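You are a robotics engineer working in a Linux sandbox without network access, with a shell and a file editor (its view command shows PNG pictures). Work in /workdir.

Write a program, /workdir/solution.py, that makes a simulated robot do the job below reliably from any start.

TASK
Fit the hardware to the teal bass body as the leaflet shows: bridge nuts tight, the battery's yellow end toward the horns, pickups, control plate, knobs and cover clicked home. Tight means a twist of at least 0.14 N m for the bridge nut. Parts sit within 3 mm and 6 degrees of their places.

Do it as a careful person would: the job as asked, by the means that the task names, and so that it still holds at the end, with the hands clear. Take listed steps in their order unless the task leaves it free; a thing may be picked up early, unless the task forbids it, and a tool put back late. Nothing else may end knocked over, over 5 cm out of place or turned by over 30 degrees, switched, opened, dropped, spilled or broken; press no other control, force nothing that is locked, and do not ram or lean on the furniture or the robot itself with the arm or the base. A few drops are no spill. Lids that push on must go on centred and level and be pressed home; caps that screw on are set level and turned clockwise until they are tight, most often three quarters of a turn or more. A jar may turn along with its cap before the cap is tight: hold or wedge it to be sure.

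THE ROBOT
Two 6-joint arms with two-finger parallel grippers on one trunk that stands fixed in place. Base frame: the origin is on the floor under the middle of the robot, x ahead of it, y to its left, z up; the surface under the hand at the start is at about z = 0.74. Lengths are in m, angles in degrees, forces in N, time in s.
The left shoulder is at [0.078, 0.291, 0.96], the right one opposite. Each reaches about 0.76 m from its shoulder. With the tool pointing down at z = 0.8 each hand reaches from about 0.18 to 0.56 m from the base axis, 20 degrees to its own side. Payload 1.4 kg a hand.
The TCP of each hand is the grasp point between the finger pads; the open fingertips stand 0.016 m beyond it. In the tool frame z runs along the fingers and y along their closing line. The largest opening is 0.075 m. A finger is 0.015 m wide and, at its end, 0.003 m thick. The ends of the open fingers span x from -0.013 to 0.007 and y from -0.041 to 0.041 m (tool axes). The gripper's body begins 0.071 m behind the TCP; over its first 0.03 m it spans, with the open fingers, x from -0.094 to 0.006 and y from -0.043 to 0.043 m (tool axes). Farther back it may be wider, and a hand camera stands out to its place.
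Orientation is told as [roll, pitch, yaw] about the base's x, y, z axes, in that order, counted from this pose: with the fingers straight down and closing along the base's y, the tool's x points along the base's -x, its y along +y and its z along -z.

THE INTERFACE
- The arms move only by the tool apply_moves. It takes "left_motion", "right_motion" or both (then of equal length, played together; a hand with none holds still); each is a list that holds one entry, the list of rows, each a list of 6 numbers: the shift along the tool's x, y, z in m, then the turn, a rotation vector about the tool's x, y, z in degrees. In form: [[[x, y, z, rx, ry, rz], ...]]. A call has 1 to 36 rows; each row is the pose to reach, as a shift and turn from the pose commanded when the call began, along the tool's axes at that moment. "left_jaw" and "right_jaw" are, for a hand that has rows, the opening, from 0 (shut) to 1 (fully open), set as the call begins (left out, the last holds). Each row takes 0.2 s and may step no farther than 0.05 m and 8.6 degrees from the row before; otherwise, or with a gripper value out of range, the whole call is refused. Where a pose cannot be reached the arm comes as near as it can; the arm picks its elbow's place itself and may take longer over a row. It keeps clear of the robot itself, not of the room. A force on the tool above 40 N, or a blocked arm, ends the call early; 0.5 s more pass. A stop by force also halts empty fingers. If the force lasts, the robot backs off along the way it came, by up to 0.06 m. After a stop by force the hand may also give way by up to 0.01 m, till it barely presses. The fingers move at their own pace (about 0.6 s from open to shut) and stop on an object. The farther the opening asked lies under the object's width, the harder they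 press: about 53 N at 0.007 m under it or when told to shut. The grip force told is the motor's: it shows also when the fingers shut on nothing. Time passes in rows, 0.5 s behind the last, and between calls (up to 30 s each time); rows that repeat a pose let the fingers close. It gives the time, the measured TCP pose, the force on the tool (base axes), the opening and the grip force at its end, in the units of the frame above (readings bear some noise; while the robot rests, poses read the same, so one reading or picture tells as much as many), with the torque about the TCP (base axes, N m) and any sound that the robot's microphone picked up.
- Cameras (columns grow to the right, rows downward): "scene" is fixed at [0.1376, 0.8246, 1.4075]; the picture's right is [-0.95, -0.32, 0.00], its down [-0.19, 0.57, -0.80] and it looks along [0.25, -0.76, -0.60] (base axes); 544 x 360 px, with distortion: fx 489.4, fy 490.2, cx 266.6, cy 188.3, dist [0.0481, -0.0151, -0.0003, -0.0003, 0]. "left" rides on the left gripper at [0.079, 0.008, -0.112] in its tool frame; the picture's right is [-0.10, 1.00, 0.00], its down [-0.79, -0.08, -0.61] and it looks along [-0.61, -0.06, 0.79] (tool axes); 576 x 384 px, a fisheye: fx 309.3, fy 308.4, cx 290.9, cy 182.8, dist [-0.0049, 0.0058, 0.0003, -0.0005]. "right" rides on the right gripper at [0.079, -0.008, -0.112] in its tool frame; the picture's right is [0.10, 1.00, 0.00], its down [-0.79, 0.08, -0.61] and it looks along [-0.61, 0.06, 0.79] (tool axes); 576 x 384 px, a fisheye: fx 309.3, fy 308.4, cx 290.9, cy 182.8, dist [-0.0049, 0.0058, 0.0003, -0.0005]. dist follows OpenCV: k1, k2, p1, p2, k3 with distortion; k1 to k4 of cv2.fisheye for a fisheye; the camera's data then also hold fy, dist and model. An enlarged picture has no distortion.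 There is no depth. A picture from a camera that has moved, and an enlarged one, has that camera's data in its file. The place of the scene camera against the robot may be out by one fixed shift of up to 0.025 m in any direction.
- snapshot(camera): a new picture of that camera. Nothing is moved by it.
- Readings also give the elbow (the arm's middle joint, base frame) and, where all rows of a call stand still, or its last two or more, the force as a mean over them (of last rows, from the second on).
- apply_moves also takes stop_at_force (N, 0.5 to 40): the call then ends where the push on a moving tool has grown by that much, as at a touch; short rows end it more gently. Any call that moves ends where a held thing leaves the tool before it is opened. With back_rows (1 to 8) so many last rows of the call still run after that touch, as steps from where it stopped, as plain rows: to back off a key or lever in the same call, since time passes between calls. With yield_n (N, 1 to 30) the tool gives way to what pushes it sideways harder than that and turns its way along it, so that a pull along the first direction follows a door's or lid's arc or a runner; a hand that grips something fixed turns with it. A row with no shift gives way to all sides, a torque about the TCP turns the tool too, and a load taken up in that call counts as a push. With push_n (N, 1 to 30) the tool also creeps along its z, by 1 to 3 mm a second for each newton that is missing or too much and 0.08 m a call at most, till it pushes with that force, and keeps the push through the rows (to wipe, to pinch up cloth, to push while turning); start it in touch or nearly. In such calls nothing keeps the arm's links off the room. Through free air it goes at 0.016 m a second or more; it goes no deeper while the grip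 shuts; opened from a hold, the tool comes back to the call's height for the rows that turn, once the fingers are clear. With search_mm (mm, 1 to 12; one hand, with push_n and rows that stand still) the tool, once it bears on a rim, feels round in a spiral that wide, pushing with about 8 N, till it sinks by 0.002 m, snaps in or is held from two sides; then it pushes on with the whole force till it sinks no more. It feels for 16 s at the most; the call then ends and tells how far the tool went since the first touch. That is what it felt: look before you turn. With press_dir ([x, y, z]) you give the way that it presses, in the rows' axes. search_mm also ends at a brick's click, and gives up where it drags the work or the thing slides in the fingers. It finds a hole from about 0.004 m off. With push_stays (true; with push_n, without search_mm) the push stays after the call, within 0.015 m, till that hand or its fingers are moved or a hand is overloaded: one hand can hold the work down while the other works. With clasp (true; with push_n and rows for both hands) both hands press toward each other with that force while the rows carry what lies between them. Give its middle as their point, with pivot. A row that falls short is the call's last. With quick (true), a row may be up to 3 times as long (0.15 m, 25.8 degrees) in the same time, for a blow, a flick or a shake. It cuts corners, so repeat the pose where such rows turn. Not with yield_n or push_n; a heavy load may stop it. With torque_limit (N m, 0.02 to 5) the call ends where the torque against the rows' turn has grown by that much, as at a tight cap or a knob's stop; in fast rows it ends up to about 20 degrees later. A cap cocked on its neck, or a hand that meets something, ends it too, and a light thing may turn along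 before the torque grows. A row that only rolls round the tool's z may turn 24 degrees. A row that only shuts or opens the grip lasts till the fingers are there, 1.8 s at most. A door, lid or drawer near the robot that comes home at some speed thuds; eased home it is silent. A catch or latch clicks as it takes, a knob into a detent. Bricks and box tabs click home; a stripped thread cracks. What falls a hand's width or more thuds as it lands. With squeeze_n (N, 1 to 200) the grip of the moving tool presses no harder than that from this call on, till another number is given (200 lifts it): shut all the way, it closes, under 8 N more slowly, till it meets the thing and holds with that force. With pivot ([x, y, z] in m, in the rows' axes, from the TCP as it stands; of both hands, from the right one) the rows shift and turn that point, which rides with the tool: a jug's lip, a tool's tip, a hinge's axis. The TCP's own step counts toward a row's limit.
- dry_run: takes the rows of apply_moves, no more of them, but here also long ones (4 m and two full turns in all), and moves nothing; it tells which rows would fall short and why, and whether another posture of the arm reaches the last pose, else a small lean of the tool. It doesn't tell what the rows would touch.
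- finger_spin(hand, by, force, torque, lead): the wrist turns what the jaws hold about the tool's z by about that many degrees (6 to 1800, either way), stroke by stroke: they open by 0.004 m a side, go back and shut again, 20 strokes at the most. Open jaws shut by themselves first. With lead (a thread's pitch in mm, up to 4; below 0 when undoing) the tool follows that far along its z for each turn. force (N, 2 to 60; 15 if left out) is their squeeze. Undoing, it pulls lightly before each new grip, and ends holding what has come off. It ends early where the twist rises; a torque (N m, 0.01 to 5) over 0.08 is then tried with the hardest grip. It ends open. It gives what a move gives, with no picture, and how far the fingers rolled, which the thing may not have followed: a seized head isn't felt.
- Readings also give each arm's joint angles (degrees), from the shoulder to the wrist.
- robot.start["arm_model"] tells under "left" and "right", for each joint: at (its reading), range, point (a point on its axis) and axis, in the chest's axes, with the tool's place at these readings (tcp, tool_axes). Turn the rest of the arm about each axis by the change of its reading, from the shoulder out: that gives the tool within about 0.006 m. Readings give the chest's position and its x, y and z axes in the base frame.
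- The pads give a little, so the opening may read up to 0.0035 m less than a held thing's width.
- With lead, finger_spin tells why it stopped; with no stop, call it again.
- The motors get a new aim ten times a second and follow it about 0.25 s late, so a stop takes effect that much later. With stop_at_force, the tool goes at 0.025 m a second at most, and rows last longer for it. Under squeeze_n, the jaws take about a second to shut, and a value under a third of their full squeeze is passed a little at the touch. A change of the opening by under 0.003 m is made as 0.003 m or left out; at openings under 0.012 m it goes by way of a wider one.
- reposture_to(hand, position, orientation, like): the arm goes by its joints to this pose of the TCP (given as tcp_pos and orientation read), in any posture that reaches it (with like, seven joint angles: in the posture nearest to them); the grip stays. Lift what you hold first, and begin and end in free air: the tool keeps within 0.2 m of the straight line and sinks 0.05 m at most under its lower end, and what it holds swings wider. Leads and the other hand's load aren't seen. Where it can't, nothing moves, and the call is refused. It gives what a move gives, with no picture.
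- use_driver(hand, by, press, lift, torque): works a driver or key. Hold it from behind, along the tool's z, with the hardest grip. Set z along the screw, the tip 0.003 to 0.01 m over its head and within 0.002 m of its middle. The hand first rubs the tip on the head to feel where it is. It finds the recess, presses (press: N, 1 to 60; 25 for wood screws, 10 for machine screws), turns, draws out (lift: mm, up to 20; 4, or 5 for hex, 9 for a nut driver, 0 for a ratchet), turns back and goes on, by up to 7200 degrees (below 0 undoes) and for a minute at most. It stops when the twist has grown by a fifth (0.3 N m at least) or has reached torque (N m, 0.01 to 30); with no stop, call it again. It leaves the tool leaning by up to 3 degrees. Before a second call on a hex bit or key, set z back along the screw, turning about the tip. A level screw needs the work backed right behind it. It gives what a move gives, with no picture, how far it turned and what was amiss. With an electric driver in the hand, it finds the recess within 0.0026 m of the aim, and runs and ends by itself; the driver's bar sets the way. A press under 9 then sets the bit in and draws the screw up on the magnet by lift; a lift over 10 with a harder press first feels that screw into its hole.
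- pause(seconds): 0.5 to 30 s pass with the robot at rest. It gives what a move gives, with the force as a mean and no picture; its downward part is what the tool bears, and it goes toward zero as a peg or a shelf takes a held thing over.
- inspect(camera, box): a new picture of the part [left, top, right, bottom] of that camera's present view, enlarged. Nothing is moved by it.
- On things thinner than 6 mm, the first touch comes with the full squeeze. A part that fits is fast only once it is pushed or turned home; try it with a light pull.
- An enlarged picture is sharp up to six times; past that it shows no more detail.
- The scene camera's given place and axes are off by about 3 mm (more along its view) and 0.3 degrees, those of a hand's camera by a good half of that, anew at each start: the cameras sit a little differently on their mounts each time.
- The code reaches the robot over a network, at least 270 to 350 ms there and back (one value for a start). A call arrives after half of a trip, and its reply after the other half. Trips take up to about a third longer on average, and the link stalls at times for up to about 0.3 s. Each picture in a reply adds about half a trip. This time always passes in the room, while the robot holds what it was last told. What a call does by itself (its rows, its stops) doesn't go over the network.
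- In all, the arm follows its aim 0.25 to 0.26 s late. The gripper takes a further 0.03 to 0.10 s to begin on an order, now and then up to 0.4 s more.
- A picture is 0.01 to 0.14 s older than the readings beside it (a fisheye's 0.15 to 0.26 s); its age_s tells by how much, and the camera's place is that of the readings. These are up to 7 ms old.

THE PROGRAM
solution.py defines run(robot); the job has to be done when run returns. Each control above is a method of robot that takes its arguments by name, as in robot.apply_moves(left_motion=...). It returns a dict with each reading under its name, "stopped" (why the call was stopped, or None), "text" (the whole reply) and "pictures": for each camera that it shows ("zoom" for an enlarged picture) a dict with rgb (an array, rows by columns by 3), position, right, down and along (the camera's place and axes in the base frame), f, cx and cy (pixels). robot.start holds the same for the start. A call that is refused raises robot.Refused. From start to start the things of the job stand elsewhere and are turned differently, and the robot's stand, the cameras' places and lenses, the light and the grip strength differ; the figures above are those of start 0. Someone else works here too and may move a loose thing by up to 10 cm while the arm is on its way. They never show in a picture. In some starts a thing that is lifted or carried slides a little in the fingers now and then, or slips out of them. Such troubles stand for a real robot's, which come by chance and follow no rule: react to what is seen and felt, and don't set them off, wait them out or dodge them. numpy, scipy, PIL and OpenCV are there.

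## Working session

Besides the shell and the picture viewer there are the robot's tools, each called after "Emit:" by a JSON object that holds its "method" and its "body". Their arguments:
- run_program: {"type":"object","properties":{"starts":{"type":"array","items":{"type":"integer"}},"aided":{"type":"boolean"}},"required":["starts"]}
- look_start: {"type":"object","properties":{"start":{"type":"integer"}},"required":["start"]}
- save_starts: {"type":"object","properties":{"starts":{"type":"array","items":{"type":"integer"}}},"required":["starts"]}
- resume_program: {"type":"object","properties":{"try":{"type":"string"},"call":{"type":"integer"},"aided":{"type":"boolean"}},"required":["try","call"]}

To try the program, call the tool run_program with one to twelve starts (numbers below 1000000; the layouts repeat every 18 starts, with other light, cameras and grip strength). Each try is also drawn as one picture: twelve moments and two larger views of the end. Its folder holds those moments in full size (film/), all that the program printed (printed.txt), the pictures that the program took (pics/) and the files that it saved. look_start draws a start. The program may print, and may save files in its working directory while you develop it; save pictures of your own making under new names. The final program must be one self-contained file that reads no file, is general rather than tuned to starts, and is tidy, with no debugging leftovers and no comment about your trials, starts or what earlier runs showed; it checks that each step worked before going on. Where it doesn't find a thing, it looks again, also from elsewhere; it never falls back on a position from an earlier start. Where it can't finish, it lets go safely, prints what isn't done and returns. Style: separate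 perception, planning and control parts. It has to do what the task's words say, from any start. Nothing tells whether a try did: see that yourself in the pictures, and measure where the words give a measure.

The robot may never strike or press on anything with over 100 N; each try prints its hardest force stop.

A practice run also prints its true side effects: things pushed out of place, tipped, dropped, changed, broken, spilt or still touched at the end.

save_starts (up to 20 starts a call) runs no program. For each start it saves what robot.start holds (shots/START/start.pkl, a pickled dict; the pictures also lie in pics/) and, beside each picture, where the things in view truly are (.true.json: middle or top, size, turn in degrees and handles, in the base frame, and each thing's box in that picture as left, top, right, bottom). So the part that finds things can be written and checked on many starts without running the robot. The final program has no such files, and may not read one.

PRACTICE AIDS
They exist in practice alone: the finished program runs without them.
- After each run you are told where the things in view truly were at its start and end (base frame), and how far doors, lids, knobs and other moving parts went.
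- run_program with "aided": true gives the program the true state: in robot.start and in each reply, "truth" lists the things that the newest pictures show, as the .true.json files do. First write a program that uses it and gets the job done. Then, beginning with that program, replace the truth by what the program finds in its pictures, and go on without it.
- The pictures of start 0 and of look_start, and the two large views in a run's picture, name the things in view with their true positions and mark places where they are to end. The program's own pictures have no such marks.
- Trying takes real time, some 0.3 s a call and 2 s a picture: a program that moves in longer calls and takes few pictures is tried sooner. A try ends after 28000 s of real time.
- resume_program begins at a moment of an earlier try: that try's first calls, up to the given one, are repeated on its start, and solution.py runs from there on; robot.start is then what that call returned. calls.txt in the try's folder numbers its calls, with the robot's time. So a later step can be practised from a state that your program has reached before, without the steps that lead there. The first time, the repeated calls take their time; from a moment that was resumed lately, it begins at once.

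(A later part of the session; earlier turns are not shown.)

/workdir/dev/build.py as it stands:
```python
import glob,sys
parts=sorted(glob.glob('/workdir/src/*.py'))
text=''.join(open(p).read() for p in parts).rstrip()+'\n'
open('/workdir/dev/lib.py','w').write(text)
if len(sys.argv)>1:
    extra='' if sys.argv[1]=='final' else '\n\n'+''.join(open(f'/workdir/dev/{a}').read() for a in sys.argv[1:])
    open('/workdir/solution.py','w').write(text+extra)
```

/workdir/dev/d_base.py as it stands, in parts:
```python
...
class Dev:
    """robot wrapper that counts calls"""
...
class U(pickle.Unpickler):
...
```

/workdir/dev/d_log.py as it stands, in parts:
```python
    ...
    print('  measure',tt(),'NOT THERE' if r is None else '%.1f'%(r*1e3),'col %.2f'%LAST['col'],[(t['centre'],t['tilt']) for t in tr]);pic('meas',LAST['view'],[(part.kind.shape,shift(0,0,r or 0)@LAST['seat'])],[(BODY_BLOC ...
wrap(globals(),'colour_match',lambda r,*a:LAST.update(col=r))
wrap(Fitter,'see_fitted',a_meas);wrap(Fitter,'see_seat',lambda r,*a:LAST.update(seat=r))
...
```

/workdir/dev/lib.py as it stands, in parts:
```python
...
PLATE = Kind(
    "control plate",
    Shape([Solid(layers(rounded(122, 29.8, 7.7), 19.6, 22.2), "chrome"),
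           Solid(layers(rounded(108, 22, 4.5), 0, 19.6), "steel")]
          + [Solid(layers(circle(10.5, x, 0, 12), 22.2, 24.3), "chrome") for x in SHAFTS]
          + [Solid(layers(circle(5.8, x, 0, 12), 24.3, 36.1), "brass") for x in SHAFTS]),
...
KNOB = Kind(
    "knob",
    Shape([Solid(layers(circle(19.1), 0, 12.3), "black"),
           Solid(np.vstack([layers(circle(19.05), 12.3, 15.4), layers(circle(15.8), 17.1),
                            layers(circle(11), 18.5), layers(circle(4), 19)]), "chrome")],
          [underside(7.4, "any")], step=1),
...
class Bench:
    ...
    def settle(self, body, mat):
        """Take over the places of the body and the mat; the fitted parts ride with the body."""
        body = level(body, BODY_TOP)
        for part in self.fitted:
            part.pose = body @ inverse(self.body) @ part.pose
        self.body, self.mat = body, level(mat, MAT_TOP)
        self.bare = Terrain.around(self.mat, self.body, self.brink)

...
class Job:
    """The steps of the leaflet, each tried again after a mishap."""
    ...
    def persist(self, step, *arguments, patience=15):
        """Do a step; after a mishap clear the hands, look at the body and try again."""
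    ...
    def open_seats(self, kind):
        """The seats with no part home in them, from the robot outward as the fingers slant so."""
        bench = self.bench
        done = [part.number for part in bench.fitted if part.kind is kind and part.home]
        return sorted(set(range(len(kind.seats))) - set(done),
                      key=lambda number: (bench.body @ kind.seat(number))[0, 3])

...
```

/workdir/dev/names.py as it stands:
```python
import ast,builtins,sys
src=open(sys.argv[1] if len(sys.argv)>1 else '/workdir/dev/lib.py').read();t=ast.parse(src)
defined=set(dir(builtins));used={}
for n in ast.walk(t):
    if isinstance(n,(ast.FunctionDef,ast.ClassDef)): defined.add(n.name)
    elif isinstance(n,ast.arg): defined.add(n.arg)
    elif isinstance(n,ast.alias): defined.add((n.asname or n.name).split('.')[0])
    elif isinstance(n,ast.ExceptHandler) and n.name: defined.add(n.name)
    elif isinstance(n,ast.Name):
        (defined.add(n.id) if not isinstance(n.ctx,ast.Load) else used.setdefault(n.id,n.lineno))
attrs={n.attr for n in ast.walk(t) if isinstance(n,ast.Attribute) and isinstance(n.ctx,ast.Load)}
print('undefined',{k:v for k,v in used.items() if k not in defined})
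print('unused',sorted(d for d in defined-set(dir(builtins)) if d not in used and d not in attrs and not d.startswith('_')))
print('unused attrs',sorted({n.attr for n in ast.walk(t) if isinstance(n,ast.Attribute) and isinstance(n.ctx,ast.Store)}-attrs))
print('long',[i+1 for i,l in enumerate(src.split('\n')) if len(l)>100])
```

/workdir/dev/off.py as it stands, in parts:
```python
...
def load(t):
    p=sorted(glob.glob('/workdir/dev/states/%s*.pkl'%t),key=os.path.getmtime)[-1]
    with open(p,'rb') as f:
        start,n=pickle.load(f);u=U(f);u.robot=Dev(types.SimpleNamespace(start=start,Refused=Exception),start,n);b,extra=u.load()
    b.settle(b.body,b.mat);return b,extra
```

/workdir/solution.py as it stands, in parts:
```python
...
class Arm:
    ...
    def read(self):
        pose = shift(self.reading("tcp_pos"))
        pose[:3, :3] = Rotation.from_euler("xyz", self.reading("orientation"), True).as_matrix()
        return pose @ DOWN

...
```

```bash
cd /workdir; ls -t dev/*.py | head -12; ls dev/d_*; cat src/70_control.py; sed -n 400,412p runs/057_start129/calls.txt | cut -c1-150
```

```text
dev/pl10.py
dev/ex9.py
dev/pl9.py
dev/lib.py
dev/e181.py
dev/kn1.py
dev/d_fumble.py
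dev/pt2.py
dev/d_155.py
dev/pt1.py
dev/d_run.py
dev/d_log.py
dev/d_155.py
dev/d_base.py
dev/d_cover.py
dev/d_fumble.py
dev/d_log.py
dev/d_run.py
dev/d_survey.py
dev/d_x1.py
dev/d_x2.py
dev/d_x3.py
dev/d_x4.py
dev/d_x5.py
dev/d_x6.py
dev/d_x7.py
dev/d_x7b.py
dev/d_x8.py
dev/d_xlib.py
# ======================================================================================
# Control: one arm with its hand and camera
# ======================================================================================

class Link:
    """The robot, its latest readings and the snaps that it has heard."""

    def __init__(self, robot):
        self.robot, self.readings, self.snaps = robot, robot.start, 0

    def call(self, control, **arguments):
        try:
            reply = getattr(self.robot, control)(**arguments)
        except self.robot.Refused as refusal:
            raise Trouble(f"{control} was refused: {refusal}") from None
        if "left_tcp_pos" in reply:
            self.readings = reply
        self.snaps += any(line.startswith("heard") and ("snap" in line or "click" in line)
                          for line in reply["text"].splitlines())
        return reply


class Arm:
    """Moves are given as true poses or angles. The soft joints trail their command by a lead."""

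    PLAY = np.array([0.18, 0.42, 0.12, 0.2, 0.28, 0.18])

    def __init__(self, link, hand):
        self.link, self.hand = link, hand
        self.kinematics = Kinematics(link.robot.start, hand)
        self.mount, self.white = np.eye(4), np.ones(3)
        self.lead = np.zeros(6)
        self.load = self.lens = None
        self.home, self.first = self.angles, link.robot.start["pictures"][hand]
        self.set_mount(np.eye(4))

    def reading(self, name):
        return np.array(self.link.readings[f"{self.hand}_{name}"], float)

    @property
    def read(self):
        pose = shift(self.reading("tcp_pos"))
        pose[:3, :3] = Rotation.from_euler("xyz", self.reading("orientation"), True).as_matrix()
        return pose @ DOWN

    @property
    def joints(self):
        q, told = self.kinematics.ideal.solve(self.read), np.delete(self.reading("joint angles"), 2)
        return q if np.abs(q - told).max() < 1 else told

    @property
    def angles(self):
        q = self.joints
        return q + self.kinematics.error(q)

    @property
    def tool(self):
        return self.kinematics.forward(self.angles)

    @property
    def opening(self):
        return float(self.reading("width"))

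    def set_mount(self, mount):
        """Take over how the camera truly sits, against the place that is told for it."""
        start, self.link.readings = self.link.readings, self.link.robot.start
        self.mount = mount
        self.lens = self.view(self.first)
        self.lens.pose = self.lens.local
        self.link.readings = start

    def view(self, picture):
        view = View(picture)
        view.hand, view.read, view.white = self.hand, self.read, self.white
        view.local = self.mount @ inverse(view.read) @ view.pose
        view.pose = self.tool @ view.local
        view.blockers = [(shape, inverse(view.local) @ pose)
                         for shape, pose in hand_solids(self.opening)]
        return view

    def snapshot(self):
        return self.view(self.link.call("snapshot", camera=self.hand)["pictures"][self.hand])

    def enlarge(self, points, border=0.0):
        """An enlarged picture of these points and so much around them."""
        tool = self.tool
        local = apply(inverse(tool), points)
        pixels = self.lens.project(local)
        low, high, size = pixels.min(0), pixels.max(0), self.lens.size
        half = 0.55 * (high - low).max() + border * self.lens.scale(local.mean(0))
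        half = int(np.clip(half, size[0] / 12, size[1] / 2 - 2))
        x, y = np.clip((low + high) / 2, half, size - half - 1).astype(int).tolist()
        reply = self.link.call("inspect", camera=self.hand,
                               box=[x - half, y - half, x + half, y + half])
        return self.view(reply["pictures"]["zoom"])

    def send(self, rows, rehearse=False, **options):
        motion = {f"{self.hand}_motion": [np.round(rows, 6).tolist()]}
        if rehearse and "fall short" in self.link.call("dry_run", **motion)["text"]:
            raise Trouble(f"the {self.hand} arm would fall short")
        return self.link.call("apply_moves", **motion, **options)

    def set_jaw(self, opening, rows=2, squeeze=200):
        jaw = {f"{self.hand}_jaw": float(np.clip(opening / OPEN, 0, 1))}
        self.send(np.zeros((rows, 6)), squeeze_n=squeeze, **jaw)

    def commands(self, way):
        """Joint commands for a sequence of true angles, each leading by the joints' friction."""
        reads = np.vstack([self.joints, self.kinematics.reading(np.asarray(way))])
        if not np.isfinite(reads).all():
            raise Trouble("a pose is out of reach")
        leads = [np.clip(self.lead, -self.PLAY, self.PLAY)]
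        for step in np.diff(reads, axis=0):
            edge = np.sign(step) * self.PLAY
            leads.append(edge + (leads[-1] - edge) * np.exp(-np.abs(step) / 0.2))
        return np.vstack([reads[0] + self.lead, (reads + leads)[1:]])

    def follow(self, way, stride=0.04, sweep=7.5, settle=2, bearing=False, **options):
        """Pass through a close sequence of true angles, in rows of at most that size.

        Unless the tool is bearing on something, what it falls short is put down to the arm's sag,
        and a stop is trouble.
        """
        commands, forward = self.commands(way), self.kinematics.ideal.forward
        poses = forward(commands)
        cost = [max(d / stride, a / sweep, 1e-9) for d, a in map(gap, poses, poses[1:])]
        run = np.r_[0, np.cumsum(cost)]
        marks = np.linspace(0, run[-1], 1 + int(np.ceil(run[-1])))[1:]
        origin, poses = poses[0], list(forward(np.stack(
            [np.interp(marks, run, column) for column in commands.T], -1)))
        while True:
            count = next((k for k, pose in enumerate(poses)
                          if k >= 36 - settle or gap(origin, pose)[1] > 150), len(poses))
            rows = [twist(inverse(origin) @ pose) for pose in poses[:count]]
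            origin, poses = poses[count - 1], poses[count:]
            reply = self.send(rows + rows[-1:] * (0 if poses else settle), **options)
            if reply["stopped"] or not poses:
                break
        self.lead = (commands[-1] - self.joints) * (not reply["stopped"])
        if not bearing or "out of reach" in reply["text"]:
            self.lead = np.clip(self.lead, -self.PLAY, self.PLAY)
        if reply["stopped"] and not bearing:
            raise Trouble(f"the {self.hand} arm was stopped: {reply['stopped']}")
        return reply

    def glide(self, *targets, stride=0.015, **options):
        """Move the tool straight from one of these poses to the next."""
        poses = []
        for start, target in zip((self.tool,) + targets, targets):
            move = twist(inverse(start) @ target)
            count = 2 + int(max(np.linalg.norm(move[:3]) / 0.01, np.linalg.norm(move[3:]) / 3))
            poses += [start @ untwist(share * move) for share in np.linspace(0, 1, count)[1:]]
        return self.follow(self.kinematics.solve(np.array(poses)), stride, **options)

    def settle_at(self, target, within=0.0007, tries=5):
        """Correct the pose until the readings tell that the tool is there."""
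        for count in range(tries):
            tool = self.tool
            miss = (target - tool)[:3, 3] * [1, 1, 0.5]
            if np.linalg.norm(miss) < within and gap(tool, target)[1] < 0.8:
                break
            share = 1.0 if count == 0 else 0.8
            self.glide(tool @ untwist(share * twist(inverse(tool) @ target)))

    def bear_down(self, tool, point, force):
        """Keep this pose and press straight down at a point, by leading each soft joint."""
        return self.follow(self.kinematics.pressing(tool[None], point[None], force), 0.008, 2.5, 3,
                           bearing=True, rehearse=force > 5)

    def relax(self):
        """Stop pressing, and stay where the tool is."""
        self.glide(self.tool, stride=0.012, bearing=True)

    def rise(self, height):
        """Draw the hand up, or back along its fingers if the arm does not reach that high."""
        tools = np.array([hovering(self.tool, height), self.tool @ shift(0, 0, -height)])
        self.glide(tools[np.isfinite(self.kinematics.solve(tools)).all(1).argmax()])

    def is_clear(self, terrain, margin):
        return arm_fits(terrain, self.kinematics, self.angles[None], self.opening, margin,
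                        self.load, -9)[0]

    def descend(self, tool):
        """Come straight down to a pose, step by step, as long as nothing holds the hand up."""
        height = max((self.tool - tool)[2, 3], MM)
        for left in np.linspace(height, 0, 2 + int(height / 0.028))[1:]:
            self.glide(hovering(tool, left), stride=0.006, bearing=True)
            if gap(self.tool, hovering(tool, left))[0] > 0.007:
                raise Trouble(f"the {self.hand} hand is held up on its way down")
        if gap(self.tool, tool)[0] > 0.0015:
            self.glide(tool, stride=0.006, bearing=True)

    def back_off(self, terrain, margin=0.015):
        """Draw the hand up until it is so far from the terrain."""
        for _ in range(4):
            if self.is_clear(terrain, margin):
                break
            tools = np.array([hovering(self.tool, 0.025), self.tool @ shift(0, 0, -0.025),
                              shift(0.018, 0, 0.018) @ self.tool])
            q = self.kinematics.solve(tools)
            worth = (np.minimum(self.kinematics.slack(q), 2.5)
                     + allowed(self.kinematics, np.nan_to_num(q), self.opening))
            with suppress(Trouble):
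                self.glide(tools[worth.argmax()])

    def go(self, terrain, goal, opening=None, margin=0.012):
        """Travel to these true angles, clear of the terrain."""
        if not np.isfinite(goal).all():
            raise Trouble("a pose is out of reach")
        self.back_off(terrain, 0.006)
        if opening is not None and abs(opening - self.opening) > 0.003:
            self.set_jaw(opening)
        for room in (margin, margin / 3):
            way = plan_route(terrain, self.kinematics, self.angles, goal, self.opening, self.load,
                             room)
            if way:
                self.follow(np.vstack([between(a, b) for a, b in zip(way, way[1:])]))
                return
        raise Trouble(f"no clear way for the {self.hand} arm")


400 1028.6 s apply_moves
401 1028.9 s inspect
402 1030.9 s apply_moves
403 1033.1 s apply_moves
404 1034.8 s apply_moves
405 1036.8 s apply_moves
406 1037.2 s inspect
407 1042.1 s apply_moves
408 1043.7 s apply_moves
409 1045.6 s apply_moves
410 1047.0 s apply_moves
411 1048.9 s apply_moves
412 1050.3 s apply_moves
```

```bash
cd /workdir; sed -n 630,642p runs/057_start141/calls.txt; cat > dev/d_res.py <<'E'

def restore(robot):
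    t=robot.start['time'];name,kind,at=('922.5',PLATE,(.382,-.033,.86)) if t<1200 else ('1439.1',KNOB,(.345,.01,.84))
    p=sorted(glob.glob('/workdir/dev/states/%s_*'%name),key=os.path.getmtime)[-1]
    with open(p,'rb') as f:
        start,n=pickle.load(f);u=U(f);u.robot=Dev(robot,start,0);b,extra=u.load()
    b.link.readings=robot.start;b.settle(b.body,b.mat)
    b.loose=[p for p in b.loose if p.kind is not kind];b.last_seen[kind]=np.array(at);ME['kind']=kind
    for a in b.arms.values(): a.lead=np.zeros(6);a.load=None
    return b,extra
def assemble(job):
    k=ME['kind'];job.undone=lambda:[k.name for _ in job.open_seats(k)]
    while job.open_seats(k): job.persist(job.fitter.fit,k,job.open_seats(k)[0],patience=4)
Job.assemble=assemble
E
python3 dev/build.py d_base.py d_log.py d_run.py d_res.py
```

```text
630 1486.5 s inspect
631 1490.7 s apply_moves
632 1492.6 s apply_moves
633 1494.4 s apply_moves
634 1495.9 s apply_moves
635 1497.6 s apply_moves
636 1499.1 s apply_moves
637 1500.6 s apply_moves
638 1502.2 s apply_moves
639 1504.7 s apply_moves
640 1505.0 s snapshot
641 1510.6 s apply_moves
642 1511.0 s snapshot
```

Emit:
{"method": "resume_program", "body": {"try": "057_start129", "call": 412, "aided": true}}

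```text
start 129: the program ran to its end; ended at 1071 s after 11 calls; force stops 0; side effects: none; picture: runs/058_start129/film.png
truly, at the start (base frame, m): bass body middle [0.443, -0.024, 0.782], turned -90.0 degrees; bass bridge middle [0.378, 0.248, 0.757], turned -90.0 degrees; string saddle middle [0.275, 0.074, 0.75], turned 107.0 degrees; string saddle middle [0.273, 0.176, 0.75], turned 69.0 degrees; string saddle middle [0.574, 0.281, 0.762], turned -148.0 degrees; bass battery middle [0.565, -0.298, 0.765], turned 87.0 degrees; wide pickup middle [0.382, -0.315, 0.768], turned -178.0 degrees; slim pickup middle [0.381, -0.438, 0.756], turned -93.0 degrees; bridge nut middle [0.296, 0.332, 0.759], turned -55.0 degrees; bridge nut middle [0.496, 0.314, 0.759], turned -48.0 degrees; control plate middle [0.473, -0.389, 0.766], turned 86.0 degrees; dome knob middle [0.651, -0.318, 0.761], turned 33.0 degrees; dome knob middle [0.279, -0.376, 0.749], turned -138.0 degrees; dome knob middle [0.631, -0.391, 0.761], turned 158.0 degrees; battery cover middle [0.545, -0.391, 0.758], turned -156.0 degrees; plectrum tin middle [0.328, -0.481, 0.748], turned -85.0 degrees
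truly, at the end (base frame, m): bass body middle [0.443, -0.024, 0.782], turned -90.0 degrees; bass bridge middle [0.378, 0.248, 0.757], turned -90.0 degrees; string saddle middle [0.275, 0.074, 0.75], turned 107.0 degrees; string saddle middle [0.273, 0.176, 0.75], turned 69.0 degrees; string saddle middle [0.574, 0.281, 0.762], turned -148.0 degrees; string saddle middle [0.496, 0.215, 0.762], turned 45.0 degrees; bass battery middle [0.565, -0.298, 0.765], turned 87.0 degrees; wide pickup middle [0.446, 0.03, 0.788], turned -90.0 degrees; slim pickup middle [0.446, -0.05, 0.788], turned 90.0 degrees; bridge nut middle [0.296, 0.332, 0.759], turned -55.0 degrees; bridge nut middle [0.496, 0.314, 0.759], turned -48.0 degrees; control plate middle [0.357, 0.002, 0.806], turned -118.0 degrees; dome knob middle [0.651, -0.318, 0.761], turned 33.0 degrees; dome knob middle [0.279, -0.376, 0.749], turned -138.0 degrees; dome knob middle [0.631, -0.391, 0.761], turned 158.0 degrees; battery cover middle [0.545, -0.391, 0.758], turned -156.0 degrees
Traceback (most recent call last):
  File "solution.py", line 1395, in <genexpr>
    colour = max(colour_match(view, kind, fit.pose, blockers, on_teal=top > BODY_TOP - MM)
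                 ~~~~~~~~~~~~^^^^^^^^^^^^^^^^^^^^^^^^^^^^^^^^^^^^^^^^^^^^^^^^^^^^^^^^^^^^^
  File "solution.py", line 3622, in g
    if after: after(r,x,*a,**k)
              ~~~~~^^^^^^^^^^^^
TypeError: <lambda>() got an unexpected keyword argument 'on_teal'

hops -4 [11|424] cpu 3 mem 231
```

Emit:
{"method": "resume_program", "body": {"try": "057_start141", "call": 638, "aided": true}}

```text
start 141: the program ran to its end; ended at 1526 s after 10 calls; force stops 0; side effects: none; picture: runs/059_start141/film.png
truly, at the start (base frame, m): bass body middle [0.343, -0.024, 0.782], turned -90.0 degrees; bass bridge middle [0.294, 0.239, 0.757], turned 105.0 degrees; string saddle middle [0.179, 0.371, 0.75], turned -143.0 degrees; string saddle middle [0.371, 0.33, 0.762], turned -80.0 degrees; string saddle middle [0.441, 0.343, 0.762], turned -45.0 degrees; string saddle middle [0.407, 0.244, 0.762], turned -54.0 degrees; bass battery middle [0.566, -0.321, 0.765], turned 98.0 degrees; wide pickup middle [0.227, -0.272, 0.768], turned 81.0 degrees; slim pickup middle [0.262, -0.337, 0.762], turned 115.0 degrees; bridge nut middle [0.281, 0.315, 0.759], turned -150.0 degrees; bridge nut middle [0.487, 0.348, 0.759], turned 67.0 degrees; control plate middle [0.363, -0.346, 0.766], turned 73.0 degrees; dome knob middle [0.474, -0.288, 0.761], turned 143.0 degrees; dome knob middle [0.42, -0.33, 0.761], turned -90.0 degrees; dome knob middle [0.42, -0.385, 0.761], turned -90.0 degrees; battery cover middle [0.571, -0.407, 0.758], turned -163.0 degrees
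truly, at the end (base frame, m): bass body middle [0.343, -0.024, 0.782], turned -90.0 degrees; bass bridge middle [0.294, 0.239, 0.757], turned 105.0 degrees; string saddle middle [0.179, 0.371, 0.75], turned -143.0 degrees; string saddle middle [0.371, 0.33, 0.762], turned -80.0 degrees; string saddle middle [0.441, 0.343, 0.762], turned -45.0 degrees; string saddle middle [0.407, 0.244, 0.762], turned -54.0 degrees; bass battery middle [0.566, -0.321, 0.765], turned 98.0 degrees; wide pickup middle [0.346, 0.03, 0.788], turned 90.0 degrees; slim pickup middle [0.346, -0.05, 0.788], turned 90.0 degrees; bridge nut middle [0.281, 0.315, 0.759], turned -150.0 degrees; bridge nut middle [0.487, 0.348, 0.759], turned 67.0 degrees; control plate middle [0.246, 0.06, 0.791], turned -90.0 degrees; dome knob middle [0.246, 0.02, 0.807], turned -156.0 degrees; dome knob middle [0.351, -0.023, 0.801], turned 91.0 degrees; dome knob middle [0.246, 0.06, 0.807], turned 168.0 degrees; battery cover middle [0.571, -0.407, 0.758], turned -163.0 degrees
Traceback (most recent call last):
  File "solution.py", line 1395, in <genexpr>
    colour = max(colour_match(view, kind, fit.pose, blockers, on_teal=top > BODY_TOP - MM)
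                 ~~~~~~~~~~~~^^^^^^^^^^^^^^^^^^^^^^^^^^^^^^^^^^^^^^^^^^^^^^^^^^^^^^^^^^^^^
  File "solution.py", line 3622, in g
    if after: after(r,x,*a,**k)
              ~~~~~^^^^^^^^^^^^
TypeError: <lambda>() got an unexpected keyword argument 'on_teal'

hops -10 [10|607] cpu 4 mem 236
```

```bash
cd /workdir; sed -i "s/wrap(globals(),'colour_match',lambda r,\*a:/wrap(globals(),'colour_match',lambda r,*a,**k:/" dev/d_log.py; grep -n "'colour_match'" dev/d_log.py; python3 dev/build.py d_base.py d_log.py d_run.py d_res.py
```

```text
50:wrap(globals(),'colour_match',lambda r,*a,**k:LAST.update(col=r))
```

Emit:
{"method": "resume_program", "body": {"try": "057_start141", "call": 638, "aided": true}}

```text
start 141: the program ran to its end; ended at 1781 s after 118 calls; force stops 0; side effects: none; picture: runs/060_start141/film.png
truly, at the start (base frame, m): bass body middle [0.343, -0.024, 0.782], turned -90.0 degrees; bass bridge middle [0.294, 0.239, 0.757], turned 105.0 degrees; string saddle middle [0.179, 0.371, 0.75], turned -143.0 degrees; string saddle middle [0.371, 0.33, 0.762], turned -80.0 degrees; string saddle middle [0.441, 0.343, 0.762], turned -45.0 degrees; string saddle middle [0.407, 0.244, 0.762], turned -54.0 degrees; bass battery middle [0.566, -0.321, 0.765], turned 98.0 degrees; wide pickup middle [0.227, -0.272, 0.768], turned 81.0 degrees; slim pickup middle [0.262, -0.337, 0.762], turned 115.0 degrees; bridge nut middle [0.281, 0.315, 0.759], turned -150.0 degrees; bridge nut middle [0.487, 0.348, 0.759], turned 67.0 degrees; control plate middle [0.363, -0.346, 0.766], turned 73.0 degrees; dome knob middle [0.474, -0.288, 0.761], turned 143.0 degrees; dome knob middle [0.42, -0.33, 0.761], turned -90.0 degrees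; dome knob middle [0.42, -0.385, 0.761], turned -90.0 degrees; battery cover middle [0.571, -0.407, 0.758], turned -163.0 degrees
truly, at the end (base frame, m): bass body middle [0.343, -0.024, 0.782], turned -90.0 degrees; bass bridge middle [0.294, 0.239, 0.757], turned 105.0 degrees; string saddle middle [0.179, 0.371, 0.75], turned -143.0 degrees; string saddle middle [0.371, 0.33, 0.762], turned -80.0 degrees; string saddle middle [0.441, 0.343, 0.762], turned -45.0 degrees; string saddle middle [0.407, 0.244, 0.762], turned -54.0 degrees; bass battery middle [0.566, -0.321, 0.765], turned 98.0 degrees; wide pickup middle [0.346, 0.03, 0.788], turned 90.0 degrees; slim pickup middle [0.346, -0.05, 0.788], turned 90.0 degrees; bridge nut middle [0.281, 0.315, 0.759], turned -150.0 degrees; bridge nut middle [0.487, 0.348, 0.759], turned 67.0 degrees; control plate middle [0.246, 0.06, 0.791], turned -90.0 degrees; dome knob middle [0.246, 0.02, 0.807], turned -156.0 degrees; dome knob middle [0.246, 0.1, 0.807], turned 83.0 degrees; dome knob middle [0.246, 0.06, 0.807], turned 168.0 degrees; battery cover middle [0.571, -0.407, 0.758], turned -163.0 degrees
All hardware is fitted.
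hops -8 [118|189] cpu 43 mem 640
```

Emit:
{"method": "resume_program", "body": {"try": "057_start129", "call": 412, "aided": true}}

```text
start 129: the program ran to its end; ended at 1349 s after 125 calls; force stops 0; side effects: none; picture: runs/061_start129/film.png
truly, at the start (base frame, m): bass body middle [0.443, -0.024, 0.782], turned -90.0 degrees; bass bridge middle [0.378, 0.248, 0.757], turned -90.0 degrees; string saddle middle [0.275, 0.074, 0.75], turned 107.0 degrees; string saddle middle [0.273, 0.176, 0.75], turned 69.0 degrees; string saddle middle [0.574, 0.281, 0.762], turned -148.0 degrees; bass battery middle [0.565, -0.298, 0.765], turned 87.0 degrees; wide pickup middle [0.382, -0.315, 0.768], turned -178.0 degrees; slim pickup middle [0.381, -0.438, 0.756], turned -93.0 degrees; bridge nut middle [0.296, 0.332, 0.759], turned -55.0 degrees; bridge nut middle [0.496, 0.314, 0.759], turned -48.0 degrees; control plate middle [0.473, -0.389, 0.766], turned 86.0 degrees; dome knob middle [0.651, -0.318, 0.761], turned 33.0 degrees; dome knob middle [0.279, -0.376, 0.749], turned -138.0 degrees; dome knob middle [0.631, -0.391, 0.761], turned 158.0 degrees; battery cover middle [0.545, -0.391, 0.758], turned -156.0 degrees; plectrum tin middle [0.328, -0.481, 0.748], turned -85.0 degrees
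truly, at the end (base frame, m): bass body middle [0.443, -0.024, 0.782], turned -90.0 degrees; bass bridge middle [0.378, 0.248, 0.757], turned -90.0 degrees; string saddle middle [0.275, 0.074, 0.75], turned 107.0 degrees; string saddle middle [0.273, 0.176, 0.75], turned 69.0 degrees; string saddle middle [0.574, 0.281, 0.762], turned -148.0 degrees; string saddle middle [0.496, 0.215, 0.762], turned 45.0 degrees; bass battery middle [0.565, -0.298, 0.765], turned 87.0 degrees; wide pickup middle [0.446, 0.03, 0.788], turned -90.0 degrees; slim pickup middle [0.446, -0.05, 0.788], turned 90.0 degrees; bridge nut middle [0.296, 0.332, 0.759], turned -55.0 degrees; bridge nut middle [0.496, 0.314, 0.759], turned -48.0 degrees; control plate middle [0.346, 0.06, 0.791], turned -90.0 degrees; dome knob middle [0.651, -0.318, 0.761], turned 33.0 degrees; dome knob middle [0.279, -0.376, 0.749], turned -138.0 degrees; dome knob middle [0.631, -0.391, 0.761], turned 158.0 degrees; battery cover middle [0.545, -0.391, 0.758], turned -156.0 degrees
All hardware is fitted.
hops -2 [125|238] cpu 83 mem 289
```

```bash
cd /workdir; grep -v "aim off" runs/060_start141/log.txt | cut -c1-140; grep -v "aim off" runs/061_start129/log.txt | cut -c1-140; python3 dev/build.py final; cp solution.py dev/final_v3.py; rm -rf dev/src_v3; cp -r src dev/src_v3; python3 dev/names.py; python3 -c "import ast;ast.parse(open('solution.py').read())"; grep -n "open(\|pickle\|truth\|aided\|print(" solution.py; grep -n "^ *#" solution.py | grep -v "# ====" | cut -c1-140; head -40 solution.py
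```

```text
== knob 0
  exam pale (345 -20 800) 19 []
  exam pale (413 -88 800) 16 []
  exam pale (418 120 800) 62 []
  exam pale (373 138 800) 15 []
find 125 missing {'knob': 1} exams 4 [15|29] []
  exam pale (342 -22 800) 21 ['knob (346 -23 802) T178 s0.68']
find 1281 missing {} exams 5 [52|87] ['knob (346 -23 802) T178 s0.68']
  study [59|96] knob (344 -21 802) T179 s1.00 n 2 sup 0.57 col 1.00 sure 9.0
  plan [59|106] left  c10.0 r2.1 w19 o30 -53>30 rest (345 126 802)
  sight (0.3 -1.5 0.3) 0.5 deg sup 0.68
  held (-0.4 -0.3 -0.6 -0.4 1.1 0.6) 0.77 w17.2
  held (-2.5 0.5 2.0 -0.4 0.1 0.5) 0.77 w17.2
  plan [78|136] left  c3.6 r2.7 w19 o30 -52>38 
  sight (2.5 0.5 0.5) 2.5 deg sup 0.76
  held (-2.0 -0.2 0.3 -0.2 -1.5 -0.2) 0.76 w17.6
   gauge bias (1.2 0.1 -1.9) z 827.3
   bear 10 (-0.1 0.1 -0.5) 0.4 deg F (-0 0 10)
   ! [106|175]  ['heard: snap']
   bear 18 (-0.2 0.5 -2.6) 0.6 deg F (2 0 15)
  measure [113|184] -0.2 col 1.00 [([0.246, 0.1, 0.807], 0)]
CHECKPOINT knob call 114 t 1769.3
All hardware is fitted.
== control plate 0
  exam pale (382 -116 800) 81 []
  exam pale (324 -80 760) 199 ['control plate (293 13 770) T152 s0.46']
  exam broken (330 -124 760) 108 []
  exam pale (308 -1 760) 71 []
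  exam pale (328 -107 760) 67 []
  exam pale (350 -35 800) 44 ['control plate (356 -1 807) T133 s0.71']
find 134 missing {} exams 6 [21|97] ['control plate (356 -1 807) T133 s0.71']
  study [28|110] control plate (355 -2 808) T133 s1.00 n 2 sup 0.68 col 1.00 sure 9.0
  plan [28|118] left ROUGH c2.4 r2.4 w35 o55 -3>-2 rest (432 121 803)
  sight (1.0 0.9 -0.6) 4.2 deg sup 0.58
  study [57|155] control plate (450 112 806) T79 s1.00 n 2 sup 0.68 col 0.80 sure 9.0
  plan [57|156] left  c10.2 r1.5 w22 o33 7>7 rest (458 96 803)
  sight (-0.4 -0.8 0.8) 1.3 deg sup 0.71
  held (0.8 -0.4 1.3 -0.1 -1.8 -0.1) 0.72 w22.5
  held (0.1 -0.3 1.9 -0.1 -0.2 0.3) 0.70 w22.5
  plan [77|181] left  c3.8 r3.0 w46 o57 -56>23 
  sight (1.9 -0.7 -0.4) 0.3 deg sup 0.66
  held (-1.2 0.6 1.0 -0.1 0.8 0.4) 0.73 w44.7
   gauge bias (-0.3 -0.1 0.5) z 834.0
   bear 10 (1.1 -0.1 -1.7) 0.5 deg F (-3 1 10)
   bear 18 (1.0 -0.5 -3.4) 0.6 deg F (-0 -0 17)
   ! [113|225]  ['heard: snap']
   bear 26 (1.6 0.2 -6.0) 0.9 deg F (3 -2 25)
  measure [120|233] -0.5 col 0.83 [([0.346, 0.06, 0.791], 0)]
CHECKPOINT control plate call 121 t 1336.8
All hardware is fitted.
undefined {}
unused []
unused attrs []
long []
3422:            print(f"The {kind.name} is pressed home, but it was not heard to click.")
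3486:                print(f"Trying again: {trouble}.")
3539:        print(f"Stopped: {trouble}.")
3542:    print("Not done: " + ", ".join(undone) + "." if undone else "All hardware is fitted.")
32:# Pictures that show nothing usable can also leave a fit with empty or singular data.
37:# Geometry
134:# Models: the arm
144:    # How large its errors may be (mm, degrees): the joints' offsets and sag, foot and hand.
226:# Models: shapes made of convex solids, with the edges that a camera can see of them
229:# How the colour changes from a material to what usually lies beside it (red, green, blue).
415:# Models: the hand, the bass body and its hardware
421:# Sections of a finger (mm): tool z, far and near edge along x, inner and outer face along y.
450:# The body's frame has its origin in the top face and x toward the horns.
479:# The mat's frame has its origin in the top face, 159 mm behind the front edge, and x toward
480:# the leaflet. The platform is the robot's own, in the base frame.
678:# Perception: pictures, and fitting shapes to their edges
927:# Perception: the bass body, and the arms' errors as measured against it
1164:# Perception: telling which part lies where, and how
1304:# The brightness against the ground, the warmth and the greenness that each material can show.
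1463:# Perception: what lies on the mat and the table
1656:# Planning: room for the arm
1912:# Planning: grasps, and the way of a part to its seat
2345:# Control: one arm with its hand and camera
2566:# Control: looking over the workplace
2936:# Control: taking parts, setting them down and putting them in
3464:# The job
"""Fit the hardware to the teal bass body, in the order of the leaflet.

The file has these parts: geometry, models (arm, hand, body, hardware), perception, planning,
control and the job itself. Lengths are in m and angles in degrees unless a name says otherwise;
the drawings of the models are in mm.
"""
from contextlib import suppress
from copy import copy
from dataclasses import dataclass, field, replace
from functools import cache, cached_property
from itertools import product

import cv2
import numpy as np
from scipy.interpolate import CubicSpline
from scipy.optimize import least_squares
from scipy.spatial import ConvexHull, cKDTree
from scipy.spatial.transform import Rotation

MM = 0.001
HANDS = ("left", "right")


class Trouble(Exception):
    """A step did not work out; the message says what was seen or felt."""


class Missing(Trouble):
    """A part was sought all over and not found."""


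# Pictures that show nothing usable can also leave a fit with empty or singular data.
MISHAPS = (Trouble, ValueError, IndexError)


# ======================================================================================
# Geometry
# ======================================================================================

X, Y, Z = np.eye(3)
```

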